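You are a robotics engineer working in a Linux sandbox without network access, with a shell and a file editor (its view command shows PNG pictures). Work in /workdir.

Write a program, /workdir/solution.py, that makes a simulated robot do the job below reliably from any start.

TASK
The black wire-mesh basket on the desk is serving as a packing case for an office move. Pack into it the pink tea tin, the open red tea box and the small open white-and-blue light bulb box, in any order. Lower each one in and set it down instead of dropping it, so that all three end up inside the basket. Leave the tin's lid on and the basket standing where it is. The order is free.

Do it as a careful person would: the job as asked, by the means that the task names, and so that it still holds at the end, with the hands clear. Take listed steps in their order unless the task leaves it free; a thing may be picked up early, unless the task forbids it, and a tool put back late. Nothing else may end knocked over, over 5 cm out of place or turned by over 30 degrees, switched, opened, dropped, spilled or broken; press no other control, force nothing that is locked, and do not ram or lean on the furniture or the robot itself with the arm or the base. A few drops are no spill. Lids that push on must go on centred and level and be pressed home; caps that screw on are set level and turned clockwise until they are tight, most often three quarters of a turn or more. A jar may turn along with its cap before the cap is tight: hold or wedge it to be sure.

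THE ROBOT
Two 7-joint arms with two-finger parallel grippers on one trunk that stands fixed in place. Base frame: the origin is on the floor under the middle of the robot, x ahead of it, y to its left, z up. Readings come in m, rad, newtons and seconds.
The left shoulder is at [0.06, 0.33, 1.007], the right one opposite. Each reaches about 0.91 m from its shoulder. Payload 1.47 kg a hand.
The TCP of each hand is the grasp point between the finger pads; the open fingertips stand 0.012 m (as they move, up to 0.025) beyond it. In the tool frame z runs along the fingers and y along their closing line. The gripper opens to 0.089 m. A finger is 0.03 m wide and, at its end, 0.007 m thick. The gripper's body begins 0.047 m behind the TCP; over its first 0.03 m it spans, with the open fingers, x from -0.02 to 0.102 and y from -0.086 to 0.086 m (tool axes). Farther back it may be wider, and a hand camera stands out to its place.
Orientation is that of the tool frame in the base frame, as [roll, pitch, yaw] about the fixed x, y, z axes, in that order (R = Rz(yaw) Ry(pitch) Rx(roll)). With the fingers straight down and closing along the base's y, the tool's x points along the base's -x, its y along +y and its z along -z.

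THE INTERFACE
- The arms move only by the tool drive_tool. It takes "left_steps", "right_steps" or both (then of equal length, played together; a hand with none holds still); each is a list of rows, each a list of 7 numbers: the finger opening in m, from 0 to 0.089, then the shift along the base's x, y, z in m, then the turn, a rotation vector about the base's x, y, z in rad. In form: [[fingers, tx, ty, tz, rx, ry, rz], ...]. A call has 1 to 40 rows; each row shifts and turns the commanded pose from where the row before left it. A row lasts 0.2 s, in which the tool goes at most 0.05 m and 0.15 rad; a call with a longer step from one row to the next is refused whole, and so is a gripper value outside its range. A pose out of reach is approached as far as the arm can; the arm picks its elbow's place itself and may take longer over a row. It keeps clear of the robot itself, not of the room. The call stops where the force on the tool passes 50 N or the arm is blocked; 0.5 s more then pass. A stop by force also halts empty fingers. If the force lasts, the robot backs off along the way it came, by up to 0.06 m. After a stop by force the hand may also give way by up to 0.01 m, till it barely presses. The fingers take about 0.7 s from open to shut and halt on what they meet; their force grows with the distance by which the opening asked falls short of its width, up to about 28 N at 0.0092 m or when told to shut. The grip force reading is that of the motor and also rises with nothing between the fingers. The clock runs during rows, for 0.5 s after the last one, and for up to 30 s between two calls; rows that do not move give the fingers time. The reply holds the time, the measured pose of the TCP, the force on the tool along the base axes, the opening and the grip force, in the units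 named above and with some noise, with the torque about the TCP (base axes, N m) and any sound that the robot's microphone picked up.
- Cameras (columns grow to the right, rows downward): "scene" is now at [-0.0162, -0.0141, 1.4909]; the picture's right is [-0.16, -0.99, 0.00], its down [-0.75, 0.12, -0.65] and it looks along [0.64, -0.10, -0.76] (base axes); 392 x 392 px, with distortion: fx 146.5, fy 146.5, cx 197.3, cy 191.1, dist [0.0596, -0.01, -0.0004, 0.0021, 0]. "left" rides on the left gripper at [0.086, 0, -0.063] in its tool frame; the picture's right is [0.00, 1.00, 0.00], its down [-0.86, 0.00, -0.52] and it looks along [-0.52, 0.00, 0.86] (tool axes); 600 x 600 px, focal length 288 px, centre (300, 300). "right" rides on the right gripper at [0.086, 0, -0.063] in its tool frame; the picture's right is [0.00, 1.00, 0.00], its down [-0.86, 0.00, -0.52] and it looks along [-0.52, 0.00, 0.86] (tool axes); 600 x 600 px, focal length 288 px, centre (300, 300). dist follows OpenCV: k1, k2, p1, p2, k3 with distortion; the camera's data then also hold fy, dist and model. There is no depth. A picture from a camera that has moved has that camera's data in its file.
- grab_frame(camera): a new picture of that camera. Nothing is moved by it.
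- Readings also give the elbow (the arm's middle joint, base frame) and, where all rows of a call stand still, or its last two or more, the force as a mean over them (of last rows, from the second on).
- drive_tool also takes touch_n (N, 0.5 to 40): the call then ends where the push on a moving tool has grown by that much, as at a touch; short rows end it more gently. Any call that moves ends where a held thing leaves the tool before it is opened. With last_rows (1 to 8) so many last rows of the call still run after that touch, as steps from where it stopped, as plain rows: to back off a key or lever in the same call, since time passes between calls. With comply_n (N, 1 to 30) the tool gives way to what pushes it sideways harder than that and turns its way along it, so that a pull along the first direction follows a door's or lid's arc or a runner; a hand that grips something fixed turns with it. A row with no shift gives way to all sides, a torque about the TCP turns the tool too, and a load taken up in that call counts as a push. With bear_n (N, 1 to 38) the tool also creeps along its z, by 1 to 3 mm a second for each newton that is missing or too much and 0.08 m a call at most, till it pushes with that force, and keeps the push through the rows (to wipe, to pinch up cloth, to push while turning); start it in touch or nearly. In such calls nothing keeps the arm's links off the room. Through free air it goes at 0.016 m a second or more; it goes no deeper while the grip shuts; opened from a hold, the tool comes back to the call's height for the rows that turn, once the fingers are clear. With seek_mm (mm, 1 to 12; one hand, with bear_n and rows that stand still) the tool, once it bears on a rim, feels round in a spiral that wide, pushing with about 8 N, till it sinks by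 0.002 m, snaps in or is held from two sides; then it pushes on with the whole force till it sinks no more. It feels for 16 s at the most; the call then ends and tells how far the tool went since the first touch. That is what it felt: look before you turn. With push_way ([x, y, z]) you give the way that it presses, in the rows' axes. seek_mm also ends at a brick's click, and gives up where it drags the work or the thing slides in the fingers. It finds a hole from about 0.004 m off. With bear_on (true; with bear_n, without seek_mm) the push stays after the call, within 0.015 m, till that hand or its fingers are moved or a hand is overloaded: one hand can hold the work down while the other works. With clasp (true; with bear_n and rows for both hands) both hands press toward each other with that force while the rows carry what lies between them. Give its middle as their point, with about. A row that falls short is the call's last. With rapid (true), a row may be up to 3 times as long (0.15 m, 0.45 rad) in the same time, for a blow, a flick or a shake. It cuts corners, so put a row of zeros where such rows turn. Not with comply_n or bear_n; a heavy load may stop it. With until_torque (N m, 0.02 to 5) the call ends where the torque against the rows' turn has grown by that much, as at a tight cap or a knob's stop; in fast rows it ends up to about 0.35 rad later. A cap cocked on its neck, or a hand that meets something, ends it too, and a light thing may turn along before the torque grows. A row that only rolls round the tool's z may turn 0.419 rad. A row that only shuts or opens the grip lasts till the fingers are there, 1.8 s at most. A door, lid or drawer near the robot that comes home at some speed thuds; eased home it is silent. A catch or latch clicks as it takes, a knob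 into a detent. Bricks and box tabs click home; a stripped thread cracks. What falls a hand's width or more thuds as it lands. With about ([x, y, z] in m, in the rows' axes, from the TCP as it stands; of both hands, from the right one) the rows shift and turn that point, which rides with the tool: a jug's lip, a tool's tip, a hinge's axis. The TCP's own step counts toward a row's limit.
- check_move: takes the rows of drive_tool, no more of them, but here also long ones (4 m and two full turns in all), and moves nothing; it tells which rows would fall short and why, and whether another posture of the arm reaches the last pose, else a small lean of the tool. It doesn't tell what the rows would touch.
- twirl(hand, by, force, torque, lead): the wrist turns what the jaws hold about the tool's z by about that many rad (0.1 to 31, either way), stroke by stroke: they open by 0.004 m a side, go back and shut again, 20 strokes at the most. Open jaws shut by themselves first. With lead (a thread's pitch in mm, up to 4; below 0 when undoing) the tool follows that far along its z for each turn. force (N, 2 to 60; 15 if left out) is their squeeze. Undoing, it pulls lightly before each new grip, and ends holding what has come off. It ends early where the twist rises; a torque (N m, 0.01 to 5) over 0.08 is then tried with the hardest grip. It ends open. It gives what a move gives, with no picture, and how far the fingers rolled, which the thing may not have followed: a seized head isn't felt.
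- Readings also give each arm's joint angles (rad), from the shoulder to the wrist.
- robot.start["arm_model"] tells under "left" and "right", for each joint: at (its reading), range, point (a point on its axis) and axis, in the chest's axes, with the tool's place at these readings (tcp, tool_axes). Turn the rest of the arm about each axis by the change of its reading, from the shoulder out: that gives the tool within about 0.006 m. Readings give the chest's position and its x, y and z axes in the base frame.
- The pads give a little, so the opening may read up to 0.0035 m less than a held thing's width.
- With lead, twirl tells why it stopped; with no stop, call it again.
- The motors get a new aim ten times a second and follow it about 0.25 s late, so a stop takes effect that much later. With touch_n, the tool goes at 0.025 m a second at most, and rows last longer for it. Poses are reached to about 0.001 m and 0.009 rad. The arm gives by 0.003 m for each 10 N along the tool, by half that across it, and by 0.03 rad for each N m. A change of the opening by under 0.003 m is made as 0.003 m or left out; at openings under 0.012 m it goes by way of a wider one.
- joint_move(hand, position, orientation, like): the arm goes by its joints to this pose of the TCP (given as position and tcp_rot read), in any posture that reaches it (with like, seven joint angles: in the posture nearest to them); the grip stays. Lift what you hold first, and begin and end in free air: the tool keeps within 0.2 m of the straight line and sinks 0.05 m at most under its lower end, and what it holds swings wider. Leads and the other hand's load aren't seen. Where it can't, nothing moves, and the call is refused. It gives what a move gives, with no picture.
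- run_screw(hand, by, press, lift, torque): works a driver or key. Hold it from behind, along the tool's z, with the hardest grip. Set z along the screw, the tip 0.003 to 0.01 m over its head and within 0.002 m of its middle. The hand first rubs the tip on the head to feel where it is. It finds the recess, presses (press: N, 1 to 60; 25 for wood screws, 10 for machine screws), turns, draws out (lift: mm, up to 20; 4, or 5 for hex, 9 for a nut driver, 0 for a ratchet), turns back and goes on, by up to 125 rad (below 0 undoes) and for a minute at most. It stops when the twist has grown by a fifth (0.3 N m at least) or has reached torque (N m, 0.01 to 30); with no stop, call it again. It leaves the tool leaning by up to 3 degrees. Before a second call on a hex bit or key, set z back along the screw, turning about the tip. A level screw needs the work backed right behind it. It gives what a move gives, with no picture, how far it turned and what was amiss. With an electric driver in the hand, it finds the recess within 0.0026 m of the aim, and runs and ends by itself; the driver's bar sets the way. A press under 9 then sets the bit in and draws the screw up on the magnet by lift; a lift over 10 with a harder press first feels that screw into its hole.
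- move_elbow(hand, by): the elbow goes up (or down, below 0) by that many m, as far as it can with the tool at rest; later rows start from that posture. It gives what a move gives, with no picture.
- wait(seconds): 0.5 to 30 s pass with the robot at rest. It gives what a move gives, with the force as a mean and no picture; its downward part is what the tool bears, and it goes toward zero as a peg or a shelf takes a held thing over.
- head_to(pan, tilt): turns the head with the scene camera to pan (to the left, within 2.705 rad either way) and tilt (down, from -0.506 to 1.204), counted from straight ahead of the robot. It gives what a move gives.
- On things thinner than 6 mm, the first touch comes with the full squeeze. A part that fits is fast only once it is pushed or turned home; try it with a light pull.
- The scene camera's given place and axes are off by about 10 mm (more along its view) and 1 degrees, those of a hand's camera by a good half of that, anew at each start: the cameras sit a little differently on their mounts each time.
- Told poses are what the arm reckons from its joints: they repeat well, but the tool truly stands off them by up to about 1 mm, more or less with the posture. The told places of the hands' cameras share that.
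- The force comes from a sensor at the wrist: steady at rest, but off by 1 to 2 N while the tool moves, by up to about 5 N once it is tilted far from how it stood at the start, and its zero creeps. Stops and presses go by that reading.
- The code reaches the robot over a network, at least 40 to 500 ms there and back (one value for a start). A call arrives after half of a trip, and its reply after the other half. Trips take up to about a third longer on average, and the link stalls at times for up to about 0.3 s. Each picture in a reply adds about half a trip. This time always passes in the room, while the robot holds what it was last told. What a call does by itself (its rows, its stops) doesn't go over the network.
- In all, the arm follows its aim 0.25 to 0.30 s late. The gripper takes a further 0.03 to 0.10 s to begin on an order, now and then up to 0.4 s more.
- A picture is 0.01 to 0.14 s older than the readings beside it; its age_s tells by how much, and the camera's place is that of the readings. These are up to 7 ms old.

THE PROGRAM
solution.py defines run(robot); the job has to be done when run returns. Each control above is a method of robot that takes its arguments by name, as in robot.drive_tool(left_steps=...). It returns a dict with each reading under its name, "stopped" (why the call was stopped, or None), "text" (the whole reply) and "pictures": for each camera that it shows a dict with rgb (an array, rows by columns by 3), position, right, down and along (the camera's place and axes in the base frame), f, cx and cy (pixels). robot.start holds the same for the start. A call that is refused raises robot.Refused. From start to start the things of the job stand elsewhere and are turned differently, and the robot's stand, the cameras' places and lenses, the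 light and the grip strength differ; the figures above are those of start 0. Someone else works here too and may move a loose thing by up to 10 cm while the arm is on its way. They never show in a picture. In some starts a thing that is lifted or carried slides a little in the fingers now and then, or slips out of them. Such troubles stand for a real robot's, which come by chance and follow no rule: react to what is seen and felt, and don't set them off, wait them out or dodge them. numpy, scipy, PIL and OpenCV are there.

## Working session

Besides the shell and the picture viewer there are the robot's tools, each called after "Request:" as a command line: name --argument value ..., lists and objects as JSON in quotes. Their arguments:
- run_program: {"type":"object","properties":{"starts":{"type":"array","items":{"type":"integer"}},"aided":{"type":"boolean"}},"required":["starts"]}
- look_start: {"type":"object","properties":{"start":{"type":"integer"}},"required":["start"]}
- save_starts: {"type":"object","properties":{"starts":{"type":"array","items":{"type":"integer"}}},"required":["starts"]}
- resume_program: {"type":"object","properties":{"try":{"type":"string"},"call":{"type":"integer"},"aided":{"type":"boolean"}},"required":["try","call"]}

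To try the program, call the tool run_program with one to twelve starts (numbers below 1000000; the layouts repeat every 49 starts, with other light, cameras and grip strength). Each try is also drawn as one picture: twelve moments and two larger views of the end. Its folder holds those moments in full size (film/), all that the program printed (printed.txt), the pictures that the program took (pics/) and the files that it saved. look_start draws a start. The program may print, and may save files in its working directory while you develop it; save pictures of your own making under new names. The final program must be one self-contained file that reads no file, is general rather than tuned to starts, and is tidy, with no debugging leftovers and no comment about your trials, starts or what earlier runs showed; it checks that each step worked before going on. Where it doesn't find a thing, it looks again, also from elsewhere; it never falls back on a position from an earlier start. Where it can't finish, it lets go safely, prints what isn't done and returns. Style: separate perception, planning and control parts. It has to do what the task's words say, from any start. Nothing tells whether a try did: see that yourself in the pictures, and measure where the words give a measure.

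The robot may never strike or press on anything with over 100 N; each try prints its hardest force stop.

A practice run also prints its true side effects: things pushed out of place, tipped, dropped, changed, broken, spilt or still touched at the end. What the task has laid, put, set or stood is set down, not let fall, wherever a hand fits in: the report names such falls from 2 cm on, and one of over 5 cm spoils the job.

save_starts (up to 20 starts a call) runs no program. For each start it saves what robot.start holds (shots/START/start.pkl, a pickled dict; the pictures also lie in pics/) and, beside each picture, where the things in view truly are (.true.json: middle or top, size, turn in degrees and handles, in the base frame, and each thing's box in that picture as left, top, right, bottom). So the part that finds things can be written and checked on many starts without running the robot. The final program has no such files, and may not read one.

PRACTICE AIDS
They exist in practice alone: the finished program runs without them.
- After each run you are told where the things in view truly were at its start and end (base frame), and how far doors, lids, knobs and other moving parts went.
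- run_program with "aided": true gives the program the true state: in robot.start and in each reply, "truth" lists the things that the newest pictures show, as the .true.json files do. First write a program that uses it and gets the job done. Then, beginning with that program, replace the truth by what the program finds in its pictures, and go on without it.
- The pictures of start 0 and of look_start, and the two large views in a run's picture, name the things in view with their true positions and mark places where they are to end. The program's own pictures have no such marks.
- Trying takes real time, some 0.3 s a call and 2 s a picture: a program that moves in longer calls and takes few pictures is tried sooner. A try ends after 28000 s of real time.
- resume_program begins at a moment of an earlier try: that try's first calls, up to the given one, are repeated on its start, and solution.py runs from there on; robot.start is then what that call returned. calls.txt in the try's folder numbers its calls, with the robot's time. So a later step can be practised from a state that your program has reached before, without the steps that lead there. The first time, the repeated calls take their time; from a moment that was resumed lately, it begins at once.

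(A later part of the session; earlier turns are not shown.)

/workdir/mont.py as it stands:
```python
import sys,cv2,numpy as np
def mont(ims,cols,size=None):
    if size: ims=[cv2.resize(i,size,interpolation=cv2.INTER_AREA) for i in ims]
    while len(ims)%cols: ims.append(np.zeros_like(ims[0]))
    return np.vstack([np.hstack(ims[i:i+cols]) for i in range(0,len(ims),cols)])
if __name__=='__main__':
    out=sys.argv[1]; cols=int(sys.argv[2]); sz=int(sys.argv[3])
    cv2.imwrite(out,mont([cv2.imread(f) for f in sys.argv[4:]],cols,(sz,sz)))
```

```bash
cd /workdir && cat src/b2_fit.py src/b3_find.py src/b4_scene.py
```

```text
class Evidence:
    """What one view says about outlines near a point, leaving out what is known to stand in front."""

    def __init__(self, view, near, screens=(), basket=None):
        self.view = view
        self.scale = view.focal / np.linalg.norm(near - view.place)
        self.mask = view.past_fingers()
        for box in screens:
            if np.linalg.norm(box.middle - view.place) < np.linalg.norm(near - view.place):
                view.blank(self.mask, box.points(CORNERS), 1)
        if basket is not None:
            rim = ring(basket, RIM_RADIUS, BASKET_RIM - 0.004, 48)
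            for piece in np.stack([rim, np.roll(rim, 1, 0)], 1):
                depth = ((piece - view.place) @ view.axes[:, 2]).min()
                if depth > 0.03:
                    view.blank(self.mask, piece, int(0.007 * view.focal / depth))
        self.fields = {}

    def field(self, slack):
        """Edges, the slope of 'not wood' and the mask, smeared over so many metres."""
        if slack not in self.fields:
            sigma = max(slack * self.scale, 0.7)
            solid = self.view.colours[..., 0]
            slope = [cv2.Sobel(solid, -1, *way, scale=2.5 * np.hypot(sigma, 1) / 8) for way in ((1, 0), (0, 1))]
            layers = np.dstack([self.view.edges * np.hypot(sigma / 1.5, 1), *slope])
            self.fields[slack] = blur(layers * self.mask[..., None], sigma)
        return self.fields[slack]

    def along(self, pixels, normals, slack):
        """At points of a supposed outline: the edge along it, the step from thing to wood outward, the mask."""
        values = pick(self.field(slack), pixels)
        x, y = normals[..., 0], normals[..., 1]
        return (values[..., 0] * (x * x - y * y) + values[..., 1] * 2 * x * y,
                -values[..., 2] * x - values[..., 3] * y, pick(self.mask, pixels))

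    def colours_at(self, points):
        """Sums, over the last axis but one of the points, of the three colours and of what is visible."""
        pixels = self.view.project(points)
        visible = pick(self.mask, pixels)[..., None].astype(np.float32)
        return np.concatenate([pick(self.view.colours, pixels) * visible, visible], -1).sum(-2)


def ring(centre, radius, z, count):
    around = radius * heading(np.arange(count) * 2 * np.pi / count)
    xy = np.asarray(centre)[..., None, :] + around
    return np.concatenate([xy, np.full(xy.shape[:-1] + (1,), z)], -1)


def placed(points, places):
    """Points of a thing's own frame for each of its places (x, y, yaw)."""
    cos, sin = np.cos(places[:, 2:]), np.sin(places[:, 2:])
    x, y, z = points.T
    return np.stack([places[:, :1] + cos * x - sin * y, places[:, 1:2] + sin * x + cos * y, z + 0 * cos], -1)


EDGE_MIDDLES = np.array([f for f in grid(*[(-1, 0, 1)] * 3) if np.abs(f).sum() == 2])
EDGE_WAYS = 1 - np.abs(EDGE_MIDDLES)
CORE = grid((-0.7, 0, 0.7), (-0.7, 0, 0.7), (-0.6, 0.1, 0.8))
INSETS = {TIN: (0.0023, 0.0070, 0.0028), BULB: (0.0035, 0.0013, 0.0012), TEA: (0.0045, 0.0020, 0.0010)}
SEEN_HEIGHT = {TIN: 0.1135, BULB: 0.120, TEA: 0.080}


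class Outline:
    """The edges of a thing that rests on one of its faces; by INSETS its top edges, its
    long corners and its bottom edges lie within its hull."""

    def __init__(self, name, size, base):
        self.name, self.size, self.base = name, tuple(size), base
        own_up = np.array(size) == SIZE[name][2]
        self.half = np.where(own_up, SEEN_HEIGHT[name], size) / 2
        self.middle = np.array([0, 0, base + self.half[2]])
        top, corner, bottom = INSETS[name]
        end = EDGE_MIDDLES @ own_up
        insets = np.where(end == 0, corner, np.where(end > 0, top, bottom) if own_up[2] else (top + bottom) / 2)
        middles = self.middle + EDGE_MIDDLES * (self.half - insets[:, None] * ~own_up)
        self.ends = [middles + way * EDGE_WAYS * self.half for way in (-0.72, 0.72)]

    def match(self, evidence, places, slack, count=6):
        """For each place: how well the picture shows this outline, and the share of it that is in sight."""
        view = evidence.view
        ends = [view.project(placed(end, places)) for end in self.ends]
        offset = view.place[:2] - places[:, :2]
        eye = np.c_[(offset * heading(places[:, 2])).sum(1), (offset * heading(places[:, 2] + np.pi / 2)).sum(1),
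                    np.full(len(places), view.place[2] - self.middle[2])]
        faces = (eye[:, None] * EDGE_MIDDLES > self.half).sum(-1)
        run = ends[1] - ends[0]
        normals = unit(run[..., ::-1] * [1, -1])
        inside = view.project(placed(self.middle[None], places))
        normals *= np.sign(((ends[0] - inside) * normals).sum(-1, keepdims=True))
        pixels = ends[0][:, :, None] + run[:, :, None] * ((np.arange(count) + 0.5) / count)[:, None]
        edge, step, visible = (v.mean(2) for v in evidence.along(pixels, normals[:, :, None], slack))
        weights = np.linalg.norm(run, axis=-1) * (faces > 0)
        weights /= weights.sum(1, keepdims=True) + 1e-9
        return (weights * (edge + 0.7 * step * (faces == 1))).sum(1), (weights * visible).sum(1)

    def support(self, evidences, places, slack, count=6):
        return sum(self.match(evidence, places, slack, count)[0] for evidence in evidences)

    def settle(self, evidences, place, strides=(0.004, 0.002, 0.001, 0.0004)):
        """The nearby place that the pictures support best."""
        steps = grid(*[np.arange(-2, 3)] * 3) * [1, 1, 1 / self.half[:2].max()]
        for stride in strides:
            trials = place + stride * steps
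            place = trials[np.argmax(self.support(evidences, trials, max(stride, 0.001), 10))]
        return place

    def colours(self, evidences, places):
        """Shares of the silhouette that are not wood, pink and red, and the number of views of it."""
        core = placed(self.middle + CORE * self.half, places)
        sums = sum(evidence.colours_at(core) for evidence in evidences)
        return np.c_[sums[:, :3] / (sums[:, 3:] + 1), sums[:, 3] / len(CORE)]

    def quality(self, evidences, place):
        """Mean match over what is in sight, and how many whole views that amounts to."""
        match, sight = np.sum([self.match(evidence, place[None], 0.001, 16) for evidence in evidences], 0)[:, 0]
        return match / (sight + 0.1), sight

    def box(self, place):
        return Box(*place, self.size, self.base)


WORK_AREA = ((0.34, 0.86), (-0.85, 0.85))
SURE_MATCH = 0.62


def area_round(xy, radius):
    return tuple((max(middle - radius, low), min(middle + radius, high))
                 for middle, (low, high) in zip(xy, WORK_AREA))


def best_apart(places, scores, count, spacing=0.03):
    """The best-scoring places that are not next to a better one."""
    chosen = []
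    while len(chosen) < count and len(places):
        chosen.append(places[np.argmax(scores)])
        far = np.linalg.norm(places[:, :2] - chosen[-1][:2], axis=1) > spacing
        places, scores = places[far], scores[far]
    return chosen


def resting_sizes(name):
    """A thing's edges for each face that it can rest on, its own foot first."""
    long, short, high = SIZE[name]
    return list(dict.fromkeys([(long, short, high), (max(long, high), min(long, high), short), (high, short, long)]))


def looks_like(name, colours):
    solid, pink, red, views = colours.T
    own = {TIN: pink > 0.15, TEA: (red > 0.025) & (pink < 0.15), BULB: (pink < 0.12) & (red < 0.04)}[name]
    return own & (solid > 0.72) & (views > 0.9)


def candidates(name, views, area, base, known, basket):
    """Fits (quality, box) of a thing on a level within an area, over all its resting faces."""
    cells = plane_points(area, 0.01, 0.0).reshape(-1, 3)
    inside = np.linalg.norm(cells[:, :2] - basket, axis=1) - FOOT_RADIUS
    cells = cells[inside > 0.025 if base == DESK else inside < -0.02]
    for box in known:
        cells = cells[box.distance(cells + [0, 0, base + 0.03]) > 0.02]
    overview = [Evidence(view, np.r_[view.place[:2] + 0.15, base], basket=basket) for view in views]
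    found = []
    for size in resting_sizes(name):
        outline = Outline(name, size, base)
        slim = Outline(name, (min(size[:2]) * 0.8,) * 2 + size[2:], base)
        spots = cells[slim.colours(overview, cells)[:, 0] > 0.6]
        period = np.pi / 2 if size[0] == size[1] else np.pi
        yaws = np.arange(0, period, 0.018 / size[0])
        places = (spots[:, None] + yaws[:, None] * [0, 0, 1]).reshape(-1, 3)
        places = places[looks_like(name, outline.colours(overview, places))]
        if not len(places):
            continue
        match, sight = np.sum([outline.match(evidence, places, 0.004, 3) for evidence in overview], 0)
        for place in best_apart(places, match / (sight + 1), 3):
            close = [Evidence(view, outline.box(place).middle, known, basket) for view in views]
            close = [evidence for evidence in close if outline.match(evidence, place[None], 0.004)[1] > 0.2]
            if close:
                place = outline.settle(close, place)
                quality, sight = outline.quality(close, place)
                if sight > 1.2 and looks_like(name, outline.colours(close, place[None])):
                    found.append((quality, outline.box(place)))
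    return sorted(found, key=lambda fit: -fit[0])


def basket_match(evidence, centres, slack, count=48):
    """For each centre: how well the picture shows the basket's rim and foot, and the share in sight."""
    match, sight = 0.0, 0.0
    for radius, z, weight in BASKET_RINGS:
        points = ring(centres, radius, z, count)
        pixels = evidence.view.project(points)
        normals = unit((np.roll(pixels, 1, -2) - np.roll(pixels, -1, -2))[..., ::-1] * [1, -1])
        edge, _, visible = evidence.along(pixels, normals, slack)
        match, sight = match + weight * edge.mean(-1), sight + weight * visible.mean(-1)
    return match, sight


BASKET_RINGS = ((0.129, BASKET_RIM - 0.002, 0.3), (0.124, BASKET_RIM - 0.002, 0.3), (0.1085, DESK + 0.027, 0.4))


def find_basket(views, area, held=()):
    """(quality, centre) of the best fit of the basket within an area."""
    evidences = [Evidence(view, np.r_[view.place[:2] + 0.1, BASKET_RIM - 0.1]) for view in views]
    centres = plane_points(area, 0.008).reshape(-1, 3)[:, :2]
    for stride in (0.004, 0.002, 0.001, 0.0005):
        match, sight = np.sum([basket_match(e, centres, max(stride, 0.001), 24 if stride > 0.002 else 96)
                               for e in evidences], 0)
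        best = np.argmax(match)
        centre, quality = centres[best], match[best] / (sight[best] + 0.2)
        centres = centre + stride / 2 * grid(*[np.arange(-3, 4)] * 2)
    return quality, centre


def find_desk_edge(views):
    """(x at y = 0, slope) of the desk's near edge."""
    evidences = [Evidence(view, np.r_[view.place[:2], DESK]) for view in views]
    lines = grid(np.arange(0.28, 0.52, 0.003), np.arange(-0.15, 0.151, 0.006))
    y = np.linspace(-0.7, 0.7, 36)
    points = np.stack(np.broadcast_arrays(lines[:, :1] + lines[:, 1:] * y, y, DESK), -1)
    score = 0.0
    for evidence in evidences:
        pixels = evidence.view.project(points)
        normals = unit(np.gradient(pixels, axis=1)[..., ::-1] * [1, -1])
        normals *= np.sign(((evidence.view.project(points + [0.01, 0, 0]) - pixels) * normals).sum(-1, keepdims=True))
        edge, step, _ = evidence.along(pixels, normals, 0.003)
        score = score + (edge + step).sum(1)
    return lines[np.argmax(score)]


class Clutter:
    """How high the rest of the desk's things stand: all space through which no view saw wood."""
    AREA, STEP = ((0.30, 0.98), (-0.95, 0.95)), 0.01

    def __init__(self, views, basket, boxes):
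        self.edge = find_desk_edge(views)
        levels = np.arange(DESK, BASKET_RIM, 0.02)
        points = np.stack([plane_points(self.AREA, self.STEP, z) for z in levels])
        wood, covered = np.zeros(points.shape[:-1]), np.zeros(points.shape[:-1])
        for view in views:
            mask = Evidence(view, np.r_[basket, DESK], basket=basket).mask
            view.blank(mask, ring(basket, FOOT_RADIUS + 0.012, DESK + 0.015, 24))
            for box in boxes:
                view.blank(mask, box.points(CORNERS))
            pixels = view.project(points)
            landing = view.place + (points - view.place) * (view.place[2] - DESK) / (view.place[2] - points[..., 2:])
            telling = pick(mask, pixels) * (self.inland(landing) > 0.01)
            solid = pick(blur(view.colours[..., 0], 1.5), pixels)
            wood, covered = wood + telling * (solid < 0.6), covered + telling
        taken = np.cumprod((wood == 0) & (covered > 0), axis=0)
        self.height = DESK + 0.02 * ndimage.median_filter(taken.sum(0), 3)
        self.margin = self.STEP * ndimage.distance_transform_edt(taken[0] == 0)

    def inland(self, points):
        """How far points lie beyond the desk's near edge."""
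        return points[..., 0] - self.edge[0] - self.edge[1] * points[..., 1]

    def lookup(self, table, points):
        cells = [(points[..., i] - self.AREA[i][0]) / self.STEP for i in (0, 1)]
        return ndimage.map_coordinates(table, cells, order=1, mode="nearest")

    def dip(self, points):
        """How deep points lie under the top of the clutter."""
        return np.maximum(self.lookup(self.height, points) + 0.01 - points[..., 2], 0)

    def bare_round(self, spots):
        """Radius of the bare desk round each spot."""
        return self.lookup(self.margin, spots)
```

```bash
cd /workdir && cat src/c_plan.py src/d_ctrl.py
```

```text
# =============================================================================
# Planning
#
# A hand's pose is (x, y, z, yaw, pitch): the TCP, the heading of the camera's
# side of the tool, and the swing of the fingers from plumb toward that heading.
# Where a pose is too far for the arm, the tool also leans outward as needed.
# =============================================================================

CARRY_HEIGHT = BASKET_RIM + 0.14
USABLE_REACH = 0.632
USABLE_TWIST = 2.85
DEEP_GRIP, SHALLOW_GRIP = 0.024, 0.015
STRAIGHT_RISE, SWERVE_RISE = 0.045, 0.08
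RELAY_COST = 2.0
SIDE_ROOM = 0.007
FIRST_SLOT_OFFSET = 0.036
AMPLE_ROOM, FAIR_ROOM, LEAST_ROOM = 0.020, 0.007, 0.001
SKIN = np.array([f for f in grid(np.linspace(-1, 1, 5), np.linspace(-1, 1, 5), (-1, 1))
                 if np.abs(f[:2]).max() == 1])


def bearing(side, xy):
    """Heading from a shoulder to points."""
    offset = np.asarray(xy)[..., :2] - SHOULDER[side][:2]
    return np.arctan2(offset[..., 1], offset[..., 0])


def span(side, xy):
    return np.linalg.norm(np.asarray(xy)[..., :2] - SHOULDER[side][:2], axis=-1)


def upright_axes(yaw, pitch):
    """Tool axes (columns) without any lean."""
    angles = np.stack(np.broadcast_arrays(np.pi, -np.asarray(pitch), yaw), -1)
    return Rotation.from_euler("xyz", angles).as_matrix()


def wrist_of(side, tcp, finger_way):
    flange = tcp - WRIST_BACK * finger_way
    out = flange - SHOULDER[side]
    return flange - WRIST_ASIDE * unit(out - finger_way * (out * finger_way).sum(-1, keepdims=True))


def out_of_reach(side, poses, axes=None):
    axes = upright_axes(poses[:, 3], poses[:, 4]) if axes is None else axes
    return np.linalg.norm(wrist_of(side, poses[:, :3], axes[:, :, 2]) - SHOULDER[side], axis=1) > USABLE_REACH


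def tool_axes(side, poses):
    """Tool axes of poses, with the least outward lean that brings each within reach."""
    axes = upright_axes(poses[:, 3], poses[:, 4])
    far = np.flatnonzero(out_of_reach(side, poses, axes))
    if len(far):
        leans = np.linspace(0.01, 1.0, 100)
        hinges = np.c_[heading(bearing(side, poses[far]) - np.pi / 2), np.zeros(len(far))]
        turns = Rotation.from_rotvec((hinges[:, None] * leans[:, None]).reshape(-1, 3)).as_matrix()
        leaning = turns @ np.repeat(axes[far], len(leans), 0)
        still_far = out_of_reach(side, np.repeat(poses[far], len(leans), 0), leaning).reshape(len(far), -1)
        still_far[:, -1] = False
        axes[far] = leaning.reshape(len(far), -1, 3, 3)[np.arange(len(far)), still_far.argmin(1)]
    return axes


def arm_spine(side, poses, axes):
    """Points along the middle of the wrist and the forearm, with the elbow up."""
    finger_way = axes[:, :, 2]
    wrist = wrist_of(side, poses[:, :3], finger_way)
    out = wrist - SHOULDER[side]
    length = np.linalg.norm(out, axis=1)
    bend = np.arccos(np.clip((FOREARM ** 2 + length ** 2 - UPPER_ARM ** 2) / (2 * FOREARM * length), -1, 1))
    slope = bend - np.arcsin(out[:, 2] / length) + FOREARM_KINK - 0.08
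    back = np.c_[-unit(out[:, :2]) * np.cos(slope)[:, None], np.sin(slope)]
    forearm = wrist[:, None] + np.linspace(0, 0.32, 17)[:, None] * back[:, None]
    neck = poses[:, None, :3] - np.linspace(0.10, WRIST_BACK, 6)[:, None] * finger_way[:, None]
    return np.concatenate([forearm, neck], 1)


def finger_points(opening):
    profile = ((0.0, 0.02), (0.007, 0.02), (0.013, -0.015), (0.022, -0.03), (0.0415, -0.047), (0.0415, -0.07))
    return np.array([(x, way * (opening / 2 + out), z)
                     for x in (-0.015, 0.015) for way in (-1, 1) for out, z in profile])


PALM_POINTS = np.vstack([grid((-0.02, 0.02), (-0.05, -0.025, 0, 0.025, 0.05), (-0.047,)),
                         grid((-0.04, 0.04), (-0.035, 0, 0.035), (-0.08,)),
                         grid((0.06, 0.08, 0.102), (-0.02, 0, 0.02), (-0.047,)),
                         grid((0.102,), (-0.02, 0.02), (-0.08,))])


def basket_distance(points, centre, inside):
    """Distance of points from the basket's wall, negative on its wrong side."""
    radial = np.linalg.norm(points[..., :2] - centre, axis=-1) - FOOT_RADIUS
    height = points[..., 2] - DESK
    flare, depth = RIM_RADIUS - FOOT_RADIUS, BASKET_RIM - DESK
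    share = np.clip((radial * flare + height * depth) / (flare ** 2 + depth ** 2), 0, 1)
    distance = np.hypot(radial - share * flare, height - share * depth)
    wrong = (share < 1) & ((radial > share * flare) == inside)
    return np.where(wrong, -distance, distance) - 0.003


@dataclass(frozen=True)
class Grip:
    """How a thing sits in a hand: its edges (along the hand's heading, across the jaws,
    upright), the hand's pitch, and the TCP's place ahead of its middle and under its top."""
    size: tuple
    pitch: float
    ahead: float
    depth: float

    @property
    def snug_opening(self):
        return min(FULL_OPENING, self.size[1] + 2 * SIDE_ROOM)

    @property
    def own_box(self):
        return Box(-self.ahead, 0.0, 0.0, self.size, self.depth - self.size[2])

    @property
    def fits_palm(self):
        return self.own_box.distance(PALM_POINTS @ upright_axes(0.0, self.pitch).T).min() > FAIR_ROOM

    def poses(self, places, base):
        """Hand poses that have the thing resting at places (x, y, hand's yaw) on a level."""
        xy = places[:, :2] + self.ahead * heading(places[:, 2])
        z = np.full(len(places), base + self.size[2] - self.depth)
        return np.c_[xy, z, places[:, 2], np.full(len(places), self.pitch)]

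    def in_tool(self, fractions):
        """Points of the thing in the tool frame."""
        return self.own_box.points(fractions) @ upright_axes(0.0, self.pitch)


@dataclass(frozen=True)
class Station:
    """A hand's pose at a thing or at a place for it. The way up from it begins straight
    and then swerves by so much in x and y."""
    side: str
    grip: Grip
    pose: np.ndarray
    opening: float
    swerve: np.ndarray
    room: float = 0.0
    cost: float = 0.0

    @property
    def box(self):
        x, y = self.pose[:2] - self.grip.ahead * heading(self.pose[3])
        return Box(x, y, self.pose[3], self.grip.size, self.pose[2] + self.grip.depth - self.grip.size[2])

    def risen(self, rise):
        aside = self.swerve * np.clip((rise - STRAIGHT_RISE) / SWERVE_RISE, 0, 1)
        return self.pose + np.r_[aside, rise, 0, 0]

    @property
    def overhead(self):
        return self.risen(CARRY_HEIGHT - self.pose[2])

    @property
    def way_up(self):
        return [self.risen(STRAIGHT_RISE), self.risen(STRAIGHT_RISE + SWERVE_RISE), self.overhead]

    def following(self, old, new):
        """The same station for a thing that has turned out to stand a little differently."""
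        turn = new.yaw - old.yaw
        xy = new.xy + self.grip.ahead * heading(self.pose[3] + turn)
        return replace(self, pose=np.r_[xy, self.pose[2], self.pose[3] + turn, self.pose[4]])


def raised(pose, z):
    return np.r_[pose[:2], z, pose[3:]]


def by_cost(stations):
    return sorted(stations, key=lambda station: station.cost)


def plan_cost(plan):
    return sum(station.cost for station in plan) if plan else np.inf


class Planner:
    """Chooses grips and places that keep hand, arm and load clear of all that the scene knows of."""

    def __init__(self, scene, name):
        self.scene, self.name = scene, name
        self.others = [box for other, box in scene.boxes.items() if other != name]
        self.packed = [box for box in self.others if scene.in_basket(box)]
        self.slots = {}

    def room(self, side, grip, poses, opening, base):
        """Least free distance at each pose, and how deep the hand dips into the clutter."""
        inside = base > DESK + 0.002
        axes = tool_axes(side, poses)
        local = np.vstack([finger_points(opening), PALM_POINTS])
        hand, load = (poses[:, None, :3] + np.einsum("nij,kj->nki", axes, points)
                      for points in (local, grip.in_tool(SKIN)))
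        spine = arm_spine(side, poses, axes)
        brush = 0.0 if inside else 0.012
        gaps = [basket_distance(hand, self.scene.basket, inside), hand[..., 2] - DESK + 0.008,
                basket_distance(load, self.scene.basket, inside) + brush,
                basket_distance(spine, self.scene.basket, inside) - ARM_RADIUS]
        for box in self.others:
            gaps += [box.distance(hand), box.distance(spine) - ARM_RADIUS]
            if box.top > base + 0.01:
                gaps.append(box.distance(load) + brush)
        dip = np.zeros(len(poses)) if inside else self.scene.clutter.dip(hand).max(1)
        return np.concatenate(gaps, 1).min(1), dip

    def stations(self, side, grip, places, base, opening, swerve=np.zeros(2), keep=6):
        """The best of the places (x, y, yaw) as stations, each judged over its whole way down."""
        twist = wrap(places[:, 2] - bearing(side, places))
        poses = grip.poses(np.c_[places[:, :2], bearing(side, places) + twist], base)
        usable = ~out_of_reach(side, poses + [0, 0, STRAIGHT_RISE, 0, 0]) & (np.abs(twist) < USABLE_TWIST)
        poses, twist = poses[usable], twist[usable]
        if not len(poses):
            return []
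        room, _ = self.room(side, grip, poses, opening, base)
        found = []
        for i in [i for i in np.argsort(-room)[:keep] if room[i] > LEAST_ROOM]:
            station = Station(side, grip, poses[i], opening, swerve)
            way = np.array([station.risen(rise) for rise in np.arange(0, CARRY_HEIGHT - poses[i, 2], 0.02)])
            rooms, dips = self.room(side, grip, way, opening, base)
            cost = (100 * max(AMPLE_ROOM - rooms.min(), 0) + 200 * max(FAIR_ROOM - rooms.min(), 0)
                    + 20 * dips.max() + 1.5 * abs(grip.pitch) + 25 * (DEEP_GRIP - grip.depth)
                    + 0.5 * max(abs(twist[i]) - 1.8, 0) + 5 * max(abs(twist[i]) - 2.6, 0)
                    + 5 * max(span(side, poses[i]) - 0.6, 0) + 4 * self.scene.mishaps_near(side, poses[i]))
            if rooms.min() > LEAST_ROOM:
                found.append(replace(station, room=rooms.min(), cost=cost))
        return by_cost(found)

    def grasps(self, box, awkward):
        """The ways of taking a thing, the best first. Awkward ones are steep, off its middle or askew."""
        away = box.xy - self.scene.basket
        swerve = unit(away) * 0.04 * (FOOT_RADIUS < np.linalg.norm(away) < 0.24)
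        found = []
        for quarter in (0, 1):
            size = (box.size[quarter], box.size[1 - quarter], box.size[2])
            spare = FULL_OPENING - size[1]
            if spare < 0.006:
                continue
            if awkward:
                off = min(size[0] / 2 - 0.018, 0.035)
                grips = itertools.product(np.linspace(-0.75, 0.75, 7), (-off, off), (SHALLOW_GRIP,))
                skews = (0.0, -0.2, 0.2, -0.36, 0.36)[:1 + 2 * (spare > 0.02) + 2 * (spare > 0.025)]
            else:
                grips = itertools.product(np.linspace(-0.5, 0.5, 5), (0.010,), (DEEP_GRIP, SHALLOW_GRIP))
                skews = (0.0,)
            for grip in filter(lambda grip: grip.fits_palm, (Grip(size, *g) for g in grips)):
                for side, skew in itertools.product(SIDES, skews):
                    opening = min(grip.snug_opening + 0.04 * abs(skew) + 0.02 * (not awkward), FULL_OPENING)
                    places = np.array([(box.x, box.y, box.yaw + skew + (quarter + half) * np.pi / 2) for half in (0, 2)])
                    found += [replace(station, cost=station.cost + 0.6 * awkward + 3 * abs(skew))
                              for station in self.stations(side, grip, places, box.base, opening, swerve)]
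        return by_cost(found)

    def floor_places(self):
        """Places on the basket's floor; the first thing goes to one side and leaves the other free."""
        centre = self.scene.basket
        if self.packed:
            steps = np.arange(-0.06, 0.061, 0.004)
            offsets = np.array([o for o in grid(steps, steps) if 0.035 < np.hypot(*o) < 0.062])
            spots = np.c_[centre + offsets, np.zeros(len(offsets))]
            offsets = offsets[np.min([box.distance(spots + [0, 0, box.middle[2]]) for box in self.packed], 0) > 0.033]
            return np.array([(*(centre + o), np.arctan2(-o[1], -o[0]) + turn)
                             for o in offsets for turn in np.linspace(-0.3, 0.3, 7)]).reshape(-1, 3)
        nearest = min(SIDES, key=lambda side: span(side, centre))
        yaws = bearing(nearest, centre) + grid((-1, 1), np.linspace(1.2, 1.94, 5)).prod(1)
        return np.c_[centre - FIRST_SLOT_OFFSET * heading(yaws), yaws]

    def top_places(self):
        """Places on the highest of the packed things, well within its upper face, and their level."""
        level = max(box.top for box in self.packed)
        support = max((box for box in self.packed if box.top > level - 0.008), key=lambda box: min(box.size[:2]))
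        inward = self.scene.basket - support.xy
        xy = support.xy + unit(inward) * min(np.linalg.norm(inward), min(support.size[:2]) / 2 - 0.023)
        return np.array([(*xy, support.yaw + eighth * np.pi / 4) for eighth in range(8)]), level

    def slot(self, side, grip):
        """The best station for setting the held thing down in the basket, or None.
        What stands tall goes on the floor; a low thing may also go on top of the others."""
        if (side, grip) not in self.slots:
            levels = [(self.floor_places(), BASKET_FLOOR)]
            if self.packed and (self.name == TEA or grip.size[2] < max(grip.size)):
                places, level = self.top_places()
                levels += [(places, level)] * bool(level + grip.size[2] < BASKET_RIM)
            found = [station for places, base in levels if len(places)
                     for station in self.stations(side, grip, places, base, grip.snug_opening)]
            self.slots[side, grip] = min(found, key=lambda station: station.cost, default=None)
        return self.slots[side, grip]

    def direct(self, grasps):
        """The best (grasp, slot) with which one arm packs the thing, or None."""
        best = None
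        for grasp in grasps[:24]:
            slot = grasp.cost < plan_cost(best) and self.slot(grasp.side, grasp.grip)
            if slot and plan_cost((grasp, slot)) < plan_cost(best):
                best = grasp, slot
        return best

    def desk_spots(self, side, packer, size, near):
        """Free spots of the desk that both arms reach, the handiest first."""
        spots = grid(np.arange(0.36, 0.72, 0.02), np.arange(-0.6, 0.61, 0.02))
        radius = np.hypot(*size[:2]) / 2
        spans = np.stack([span(side, spots), span(packer, spots)])
        from_basket = np.linalg.norm(spots - self.scene.basket, axis=1) - radius
        from_things = np.min([np.ones(len(spots))] + [
            box.distance(np.c_[spots, np.full(len(spots), box.middle[2])]) for box in self.others], 0) - radius
        inland = self.scene.clutter.inland(spots)
        free = ((spans.max(0) < 0.72) & (spans.min(0) > 0.33) & (from_basket > 0.14) & (from_things > 0.03)
                & (inland > 0.06) & (self.scene.clutter.bare_round(spots) > radius))
        cost = (np.maximum(spans.max(0) - 0.6, 0) + np.maximum(0.21 - from_basket, 0) + np.maximum(0.09 - from_things, 0)
                + 0.6 * np.maximum(0.11 - inland, 0) + 0.03 * np.linalg.norm(spots - near, axis=1))
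        return best_apart(spots[free], -cost[free], 5, 0.035)

    def staging(self, side, grip, near):
        """(station, cost from there on) at which to leave the held thing on the desk for easier packing."""
        best = None, np.inf
        for packer in sorted(SIDES, key=lambda arm: span(arm, self.scene.basket)):
            for spot in self.desk_spots(side, packer, grip.size, near):
                middle = (bearing(side, spot) + bearing(packer, spot)) / 2
                places = np.array([(*spot, middle + turn) for turn in np.linspace(-2.4, 2.4, 9)])
                for station in self.stations(side, grip, places, DESK, FULL_OPENING, keep=9)[:3]:
                    cost = station.cost + plan_cost(self.direct(self.grasps(station.box, False)))
                    best = min(best, (station, cost), key=lambda option: option[1])
                if best[1] < 2.0:
                    return best
        return best

    def next_move(self, box):
        """(grasp, whether to go straight into the basket); the grasp is None if there is no way."""
        grasps = self.grasps(box, False)
        if not grasps or grasps[0].cost > 1.5:
            grasps = by_cost(grasps + self.grasps(box, True))
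        direct = self.direct(grasps)
        best = plan_cost(direct), direct and direct[0], True
        for side in SIDES:
            for grasp in [grasp for grasp in grasps if grasp.side == side][:2]:
                if grasp.cost + RELAY_COST < best[0]:
                    onward = self.staging(side, grasp.grip, box.xy)[1]
                    best = min(best, (grasp.cost + RELAY_COST + onward, grasp, False), key=lambda option: option[0])
                    if onward < np.inf:
                        break
        return best[1:]

# =============================================================================
# Control
# =============================================================================

ROW_SHIFT, ROW_TURN, ROWS_PER_CALL = 0.045, 0.135, 40
GENTLE_SHIFT = 0.005
TOUCH_FORCE = 3.5


class Setback(Exception):
    """A step did not work out; the job looks again and carries on."""


class Hand:
    """One arm with its gripper and camera."""

    def __init__(self, robot, side):
        self.robot, self.side = robot, side
        self.reading = robot.start
        self.opening = FULL_OPENING
        yaw = np.arctan2(self.axes[1, 0], self.axes[0, 0])
        way = np.sign(robot.start["arm_model"][side]["axis"][6][2])
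        wound = bearing(side, self.position) + way * self.read("joint angles")[6]
        self.pose = np.r_[self.position, wound + wrap(yaw - wound), 0.0]

    def read(self, what):
        return self.reading[f"{self.side}_{what}"]

    @property
    def position(self):
        return np.array(self.read("position"))

    @property
    def axes(self):
        return Rotation.from_euler("xyz", self.read("tcp_rot")).as_matrix()

    @property
    def gap(self):
        return self.read("finger_gap")

    def drive(self, rows, **options):
        rows = [[float(self.opening), *map(float, row)] for row in rows]
        self.reading = self.robot.drive_tool(**{f"{self.side}_steps": rows}, **options)
        return self.reading["stopped"] is None

    def sample_path(self, waypoints, shift):
        """Poses from here through the waypoints, near enough to each other to be rows."""
        poses, start = [], np.r_[self.position, self.pose[3:]]
        for end in waypoints:
            count = int(np.linalg.norm(end[:3] - start[:3]) / shift) + 1
            while True:
                leg = np.linspace(start, end, count + 1)
                axes = Rotation.from_matrix(tool_axes(self.side, leg))
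                if (axes[1:] * axes[:-1].inv()).magnitude().max() < ROW_TURN:
                    break
                count += 1 + count // 8
            poses.extend(leg[1:])
            start = end
        return np.array(poses)

    def move(self, *waypoints, shift=ROW_SHIFT, touch=None):
        """Goes through the waypoints; tells whether it got to the last without being stopped."""
        poses = self.sample_path([np.array(w, float) for w in waypoints], shift)
        axes = Rotation.from_matrix(tool_axes(self.side, poses))
        places = np.vstack([self.position, poses[:, :3]])
        turns = Rotation.concatenate([Rotation.from_matrix([self.axes]), axes])
        rows = []
        for row in np.c_[np.diff(places, axis=0), (turns[1:] * turns[:-1].inv()).as_rotvec()]:
            parts = int(np.linalg.norm(row[3:]) / 0.145) + 1
            rows += [row / parts] * parts
        options = {"touch_n": touch} if touch else {}
        for first in range(0, len(rows), ROWS_PER_CALL):
            if not self.drive(rows[first:first + ROWS_PER_CALL], **options):
                off = (np.linalg.norm(poses[:, :3] - self.position, axis=1)
                       + 0.1 * (axes * Rotation.from_matrix(self.axes).inv()).magnitude())
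                self.pose = np.r_[self.position, poses[np.argmin(off), 3:]]
                return False
        self.pose = poses[-1]
        return np.linalg.norm(self.position - self.pose[:3]) < 0.01

    def feel_down(self, z):
        """Lowers the hand slowly toward a height; tells whether it met something first."""
        return not self.move(raised(self.pose, z), shift=GENTLE_SHIFT, touch=TOUCH_FORCE)

    def set_fingers(self, opening):
        self.opening = opening
        self.drive([np.zeros(6)] * 3)
        if opening > 0 and self.gap < opening - 0.003:
            self.drive([np.zeros(6)] * 3)

    def snapshot(self):
        return self.robot.grab_frame(camera=self.side)


def camera_pose(place, yaw, pitch):
    """The hand's pose that has its camera at a place."""
    return np.r_[place - upright_axes(yaw, pitch) @ CAMERA_ON_TOOL, yaw, pitch]
```

```bash
cd /workdir && cat src/e_stub.py src/dev.py; cat tplan.py ds.py lib.py
```

```text
SURVEY = (((0.45, 0.40, 1.32), -1.2, 0.30), ((0.52, 0.15, 1.32), -0.3, 0.55),
          ((0.42, 0.33, 1.30), 0.0, 0.80), ((0.52, 0.50, 1.28), 1.0, 0.35))
class Cl:
    def dip(s,p):
        return np.maximum(0,np.minimum(0.94-p[...,2],0.07-np.linalg.norm(p[...,:2]-s.flask,axis=-1)))*3
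    def is_bare(s,xy): return np.ones(len(xy),bool)
class Scene:
    def __init__(s): s.boxes={};s.clutter=Cl();s.clutter.flask=np.array([0.7,-0.62]);s.tilt={}
    def in_basket(s,b): return np.linalg.norm(b.xy-s.basket)<0.11
    def update(s,r,tag=''):
        for t in r['truth']:
            n=t['name']
            if n=='waste paper basket': s.basket=np.array(t['centre'][:2])
            if n=='coffee flask': s.clutter.flask=np.array(t['centre'][:2])
            if n in SIZE:
                s.boxes[n]=Box(*t['centre'][:2],np.radians(t['yaw']),SIZE[n],t['foot_top_z'][0]);s.tilt[n]=t['tilt']
        if tag: print('  ',tag,r.get('time'),[(t['name'][-6:],t['centre'],t['yaw'],t['tilt']) for t in r['truth'] if t['name'] in list(SIZE)+['lid','waste paper basket']])
def run(robot):
    hands={s:Hand(robot,s) for s in SIDES};sc=Scene();sc.update(robot.start)
    def park(h):
        o=OUTWARD[h.side];h.move(raised(h.pose,max(h.pose[2],CARRY_HEIGHT)),[0.30,0.47*o,1.22,0.3*o,0.2])
    for side in ('right','left'):
        h=hands[side];o=OUTWARD[side]
        h.move(np.r_[h.pose[0],h.pose[1]+0.08*o,h.pose[2:]])
        for (x,y,z),yaw,pitch in SURVEY:
            h.move(camera_pose([x,y*o,z],yaw*o,pitch));sc.update(h.snapshot())
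        park(h)
    def inhand(h,n,tag):
        r=h.snapshot();sc.update(r);t=[t for t in r['truth'] if t['name']==n]
        print('  ',tag,h.reading['time'],'gap',h.gap,'F',h.read('wrist_force'),h.read('wrist_torque'),'rel',np.round(h.axes.T@(np.array(t[0]['centre'])-h.position),4) if t else None,t and t[0]['tilt'],'lean',round(np.degrees(np.arccos(min(1,-h.axes[2,2])))))
    cur=None
    for n in PACKING_ORDER:
        for attempt in range(5):
            box=sc.boxes[n]
            if sc.in_basket(box): break
            if sc.tilt[n]>20: print('lying',n);break
            g,packer=Planner(sc,n).next_move(box)
            if g is None: print('no plan');break
            h=hands[g.side]
            if cur is not None and cur is not h: park(cur)
            cur=h
            print(n,'attempt',attempt,g.side,packer,np.round(g.pose,3),round(g.room,3))
            h.opening=FULL_OPENING
            h.move(raised(h.pose,max(h.pose[2],CARRY_HEIGHT)),raised(g.pose,CARRY_HEIGHT),raised(g.pose,box.top+0.11))
            def moved(tag):
                sc.update(h.snapshot());d=np.linalg.norm(sc.boxes[n].xy-box.xy)
                if d>0.002: print('   MOVED at',tag,h.reading['time'],round(d,3));return True
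            if moved('hover'): continue
            h.move(raised(g.pose,box.top+0.035),shift=0.025)
            if moved('pre'): continue
            if h.feel_down(g.pose[2]): print('   touched',h.position);moved('touch');continue
            if moved('grasp'): continue
            h.set_fingers(0.0);inhand(h,n,'closed')
            try:
                def chk(tag):
                    if h.gap<0.05: raise Setback(tag)
                h.move(raised(g.pose,CARRY_HEIGHT),shift=0.035);chk('lift');inhand(h,n,'lifted')
                pl=Planner(sc,n)
                s=(pl.slot(g.side,g.grip) or pl.slot(g.side,g.grip,LEAST_ROOM)) if packer==g.side else pl.staging(g.side,g.grip,packer or g.side,box.xy)
                h.move(raised(s.pose,CARRY_HEIGHT),shift=0.035);chk('carry');inhand(h,n,'over')
                if packer!=g.side: h.move(raised(s.pose,s.pose[2]+0.05),shift=0.03);chk('lower')
                t=h.feel_down(s.pose[2]-0.008);print('   down',t,np.round(h.position-s.pose[:3],4),'room',round(s.room,3));chk('down');inhand(h,n,'down')
            except Setback as e:
                print('   LOST',e,h.reading['time'],h.position,h.reading['text'][-300:])
                h.set_fingers(FULL_OPENING);sc.update(h.snapshot(),'lost')
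                h.move(raised(h.pose,max(h.pose[2],CARRY_HEIGHT)));xy=h.pose[:2]
                for dy in (-0.12,0.12):
                    c=np.r_[min(xy[0],0.55),xy[1]+dy,1.3];h.move(camera_pose(c,bearing(h.side,c),0.55));sc.update(h.snapshot(),'search')
                continue
            h.set_fingers(s.grip.release_opening)
            h.move(raised(h.pose,h.pose[2]+0.04),shift=0.015);h.move(raised(s.pose,CARRY_HEIGHT if packer==g.side else s.box.top+0.15));sc.update(h.snapshot(),'placed')
    c=np.r_[sc.basket,1.28];cur.move(raised(cur.pose,CARRY_HEIGHT),camera_pose(c,bearing(cur.side,c),0.55));sc.update(cur.snapshot(),'final');park(cur)


# ---- development recorder
import pickle, traceback
class Recorder:
    def __init__(s, robot):
        s.r = robot; s.start = robot.start; s.Refused = robot.Refused; s.log = [('start', {}, s.strip(robot.start))]; s.last = robot.start
    def strip(s, r):
        r = dict(r)
        if 'pictures' in r: r['pictures'] = {c: {k: v for k, v in p.items() if k != 'rgb'} for c, p in r['pictures'].items()}
        return r
    def __getattr__(s, n):
        def f(**k):
            r = getattr(s.r, n)(**k); s.log.append((n, k, s.strip(r)))
            if 'truth' in r and n == 'grab_frame': s.last = r
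            if r.get('stopped') and 'changed by as much' not in r['stopped']: print('   STOP', r.get('time'), r['stopped'])
            if 'sound' in r or 'heard' in r.get('text', ''): print('   SOUND', r.get('time'), r.get('sound'))
            return r
        return f
_run = run
def run(robot):
    rec = Recorder(robot)
    import contextlib
    try:
        with open('dev.txt', 'w', buffering=1) as f, contextlib.redirect_stdout(f): _run(rec)
    except Exception: print(traceback.format_exc()[-700:])
    finally: pickle.dump(rec.log, open('log.pkl', 'wb'))
import pickle,sys,time,numpy as np
from lib import load_src
M=load_src();L=pickle.load(open('layouts.pkl','rb'))
class Cl:
    def __init__(s,e): s.e=e;s.flask=np.array([e+0.33,-0.70])
    def dip(s,p): return np.where(np.linalg.norm(p[...,:2]-s.flask,axis=-1)<0.05,np.maximum(0,0.95-p[...,2]),0)
    def inland(s,p): return p[...,0]-s.e
    def bare_round(s,p): return np.minimum(s.e+0.37-p[:,0],0.62-np.abs(p[:,1]))
class Sc:
    def __init__(s,l): s.basket=l['basket'];s.clutter=Cl(l['edge']);s.boxes={n:M.Box(*b,M.SIZE[n]) for n,b in l['boxes'].items()}
    def in_basket(s,b): return b.base>M.DESK+0.002
    def mishaps_near(s,*a): return 0
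def pack(sc,n):
    out=''
    for k in range(4):
        t=time.time();pl=M.Planner(sc,n);g,direct=pl.next_move(sc.boxes[n])
        if g is None: return out+' NOPLAN',False
        s=pl.slot(g.side,g.grip) if direct else pl.staging(g.side,g.grip,g.pose[:2])[0]
        out+=f" [{g.side[0]}{'>' if direct else '~'} p{g.grip.pitch:+.2f} d{g.grip.depth*1000:.0f} a{g.grip.ahead*1000:.0f} r{g.room*1000:.0f}/{s.room*1000:.0f}"+('' if direct else f" @{s.box.x:.2f},{s.box.y:.2f}")+f" {time.time()-t:.0f}s]"
        sc.boxes[n]=s.box
        if direct: return out,True
    return out+' LOOP',False
if __name__=='__main__':
    for s in list(L)[int(sys.argv[1])::2]:
        sc=Sc(L[s]);print(s,' |'.join(pack(sc,n)[0] for n in M.PACKING_ORDER),flush=True)
import glob,pickle,os,numpy as np
from runs import shots
RUNS=[r.split('/')[-1] for r in sorted(glob.glob('/workdir/runs/00[67]_*'))]
from lib import load_src
import cv2
from mont import mont
M=load_src()
MOUNTS=pickle.load(open('/workdir/mounts.pkl','rb'))
def labelled(run):
    """shots with view, stage label and target"""
    S=shots(run)
    for i,s in enumerate(S):
        side=s['side'];gap=s['reading'][side+'_finger_gap']
        v=M.View(s['pic'],gap);v.seat(MOUNTS[run,side]);s['view']=v;s['tcp']=np.array(s['reading'][side+'_position']);s['gap']=gap
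        s['stage']='survey' if i<8 else 'other';s['target']=None
        if i>=8:
            near=[(np.linalg.norm(np.array(t['centre'][:2])-s['tcp'][:2])+abs(s['tcp'][2]-t['centre'][2])*0.05,n) for n,t in s['truth'].items() if n in M.SIZE]
            d,n=min(near) if near else (9,None)
            if d<0.13:
                t=s['truth'][n];h=s['tcp'][2]-t['foot_top_z'][1];s['target']=n
                hold=s['reading'][side+'_gripper_force']>10
                bk=s['truth'].get('waste paper basket');inb=bk is not None and np.linalg.norm(np.array(t['centre'][:2])-bk['centre'][:2])<0.1
                s['stage']='held' if hold else 'packed' if inb else 'hover' if 0.09<h<0.125 else 'pre' if 0.02<h<0.05 else 'grasp' if h<0 else 'high'
    return S
def tbox(t,size=None):
    return M.Box(t['centre'][0],t['centre'][1],np.radians(t['yaw']),tuple(size or t['size']),t['foot_top_z'][0])
EDG=[(i,j) for i in range(8) for j in range(i) if (M.CORNERS[i]!=M.CORNERS[j]).sum()==1]
def draw(im,v,box,col=(0,255,0),k=1,off=(0,0)):
    p=(v.project(box.points(M.CORNERS))-off+0.5)*k-0.5
    for i,j in EDG: cv2.line(im,tuple((p[i]*16).clip(-1e6,1e6).astype(int).tolist()),tuple((p[j]*16).clip(-1e6,1e6).astype(int).tolist()),col,1,cv2.LINE_AA,4)
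def crop(v,box,img=None,size=300,boxes=(),pad=1.25):
    p=v.project(box.points(M.CORNERS));c=(p.max(0)+p.min(0))/2;h=min((p.max(0)-p.min(0)).max()/2*pad+6,400);k=size/(2*h);off=c-h
    A=np.array([[k,0,(0.5-off[0])*k-0.5],[0,k,(0.5-off[1])*k-0.5]])
    im=cv2.warpAffine(v.rgb if img is None else img,A,(size,size),flags=cv2.INTER_CUBIC).copy()
    for b,col in boxes: draw(im,v,b,col,k,off)
    return im
def gam(im,g=0.6): return (255*(im/255.)**g).astype(np.uint8)
import glob
def load_src(parts=('a','b','c')):
    g={}
    src=''.join(open(f).read() for f in sorted(glob.glob('/workdir/src/*.py')) if f.split('/')[-1][0] in parts and f.split('/')[-1]!='dev.py')
    open('/tmp/_src.py','w').write(src)
    import importlib.util,sys
    spec=importlib.util.spec_from_file_location('_src','/tmp/_src.py');m=importlib.util.module_from_spec(spec);sys.modules['_src']=m;spec.loader.exec_module(m)
    return m
```

```bash
cd /workdir && cat runs.py mont.py tfind.py tfit.py par.sh mock0.py; ls runs | tail -30; ls runs/007_start3; nproc
```

```text
import pickle,glob,cv2,numpy as np
def shots(run):
    """list of dicts: side, pic (with rgb), reading, truth"""
    log=pickle.load(open(f'/workdir/runs/{run}/log.pkl','rb'))
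    files=[f for f in sorted(glob.glob(f'/workdir/runs/{run}/pics/*.png')) if not f.split('/')[-1].startswith('000')]
    out=[];last=log[0][2]
    for n,k,r in log:
        if n=='grab_frame':
            f=files[len(out)];assert k['camera'] in f
            pic=dict(r['pictures'][k['camera']]);pic['rgb']=cv2.imread(f)[...,::-1].copy()
            out.append(dict(side=k['camera'],pic=pic,reading=last,truth={t['name']:t for t in r.get('truth',[])},file=f))
        elif 'time' in r: last=r
    return out
import sys,cv2,numpy as np
def mont(ims,cols,size=None):
    if size: ims=[cv2.resize(i,size,interpolation=cv2.INTER_AREA) for i in ims]
    while len(ims)%cols: ims.append(np.zeros_like(ims[0]))
    return np.vstack([np.hstack(ims[i:i+cols]) for i in range(0,len(ims),cols)])
if __name__=='__main__':
    out=sys.argv[1]; cols=int(sys.argv[2]); sz=int(sys.argv[3])
    cv2.imwrite(out,mont([cv2.imread(f) for f in sys.argv[4:]],cols,(sz,sz)))
from ds import *
import time,sys
np.set_printoptions(precision=3,suppress=True,linewidth=200)
for r in RUNS[int(sys.argv[1])::2]:
    S=labelled(r);T={}
    for s in S[:8]:T.update(s['truth'])
    V=[s['view'] for s in S[:8]]
    t=time.time();q,bk=M.find_basket(V,M.WORK_AREA);t1=time.time()-t
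    e=M.find_desk_edge(V)
    out=f"{r} basket {q:.2f} {(bk-T['waste paper basket']['centre'][:2])*1000} edge {e} t {t1:.1f} {time.time()-t-t1:.1f}\n"
    known=[]
    for n in (M.TIN,M.TEA,M.BULB):
        t=time.time();c=M.candidates(n,V,M.WORK_AREA,M.DESK,known,bk);known.append(c[0][1])
        out+=f"    {n[-6:]} {time.time()-t:.1f}s "+' | '.join(f"{q:.2f} {np.linalg.norm(b.xy-T[n]['centre'][:2])*1000:.0f}mm h{b.size[2]}" for q,b in c[:4])+'\n'
    print(out,end='',flush=True)
from ds import *
import time,sys
rng=np.random.default_rng(0)
R={}
for r in RUNS:
    S=labelled(r);bk=np.array([s for s in S if 'waste paper basket' in s['truth']][0]['truth']['waste paper basket']['centre'][:2])
    def test(group,n,stage):
        t=[s['truth'][n] for s in group if n in s['truth']][0]
        if t['tilt']>5: return
        b=tbox(t);o=M.Outline(n,M.SIZE[n],b.base)
        oth={k:tbox(tt) for s in group for k,tt in s['truth'].items() if k in M.SIZE and k!=n}
        ev=[M.Evidence(s['view'],b.middle,list(oth.values()),bk) for s in group]
        p0=np.array([b.x,b.y,b.yaw]);p=o.settle(ev,p0+rng.normal(size=3)*[.003,.003,.06])
        ax=group[0]['view'].told_axes[:2,0];d=p-p0
        q,si=o.quality(ev,p);c=o.colours(ev,p[None])[0]
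        R.setdefault((n,stage),[]).append([d[:2]@ax*1000,(d[0]*ax[1]-d[1]*ax[0])*1000,np.degrees(d[2]),q,si,*c])
    for n in M.SIZE: test(S[:8],n,'survey')
    for s in S[8:]:
        if s['stage'] in('hover','pre','grasp','high','packed'): test([s],s['target'],s['stage'])
np.set_printoptions(precision=2,suppress=True,linewidth=200)
for k in sorted(R):
    a=np.array(R[k]);print(k,len(a),'mean',a[:,:3].mean(0),'sd',a[:,:3].std(0),'max',np.abs(a[:,:3]).max(0),'q',np.percentile(a[:,3],[0,20,50]),'sight',a[:,4].min().round(2),'col min',a[:,5:8].min(0),'max',a[:,5:8].max(0))
#!/bin/bash
export OMP_NUM_THREADS=1 OPENBLAS_NUM_THREADS=1
python3 "$1" 0 "${@:2}" > /tmp/f0 2>&1 & (sleep 1; python3 "$1" 1 "${@:2}" > /tmp/f1 2>&1); wait; cat /tmp/f0 /tmp/f1
import numpy as np,os,sys
from scipy.spatial.transform import Rotation as Rot
from util import load
class Mock:
    Refused=RuntimeError
    def __init__(s,st):
        s.start,th=load(st);s.start['truth']=list(th.values());s.r={k:v for k,v in s.start.items() if k!='pictures'}
    def drive_tool(s,left_steps=None,right_steps=None,**k):
        r=dict(s.r)
        for h,rows in (('left',left_steps),('right',right_steps)):
            if not rows:continue
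            assert len(rows)<=40
            p=np.array(r[h+'_position']);R=Rot.from_euler('xyz',r[h+'_tcp_rot'])
            for w in rows:
                assert np.linalg.norm(w[1:4])<=0.05 and np.linalg.norm(w[4:])<=0.15 and 0<=w[0]<=0.089
                p=p+w[1:4];R=Rot.from_rotvec(w[4:])*R
                r['time']+=0.2
            r[h+'_position']=list(p);r[h+'_tcp_rot']=list(R.as_euler('xyz'));r[h+'_finger_gap']=max(w[0],0.06)
        s.r=r;return r
    def grab_frame(s,camera): return {'truth':s.start['truth'],'pictures':{}}
import solution
os.chdir('/tmp');solution.run(Mock(1));print(open('dev.txt').read()[-600:])
003_start0
004_start0
005_start1
005_start10
005_start2
005_start26
005_start3
005_start4
006_start1
006_start10
006_start2
006_start26
006_start3
006_start4
007_start11
007_start12
007_start13
007_start14
007_start15
007_start35
007_start39
007_start5
007_start6
007_start7
007_start8
007_start9
008_start12
009_start12
010_start12
2ls: cannot access 'runs/007_start3': No such file or directory
```

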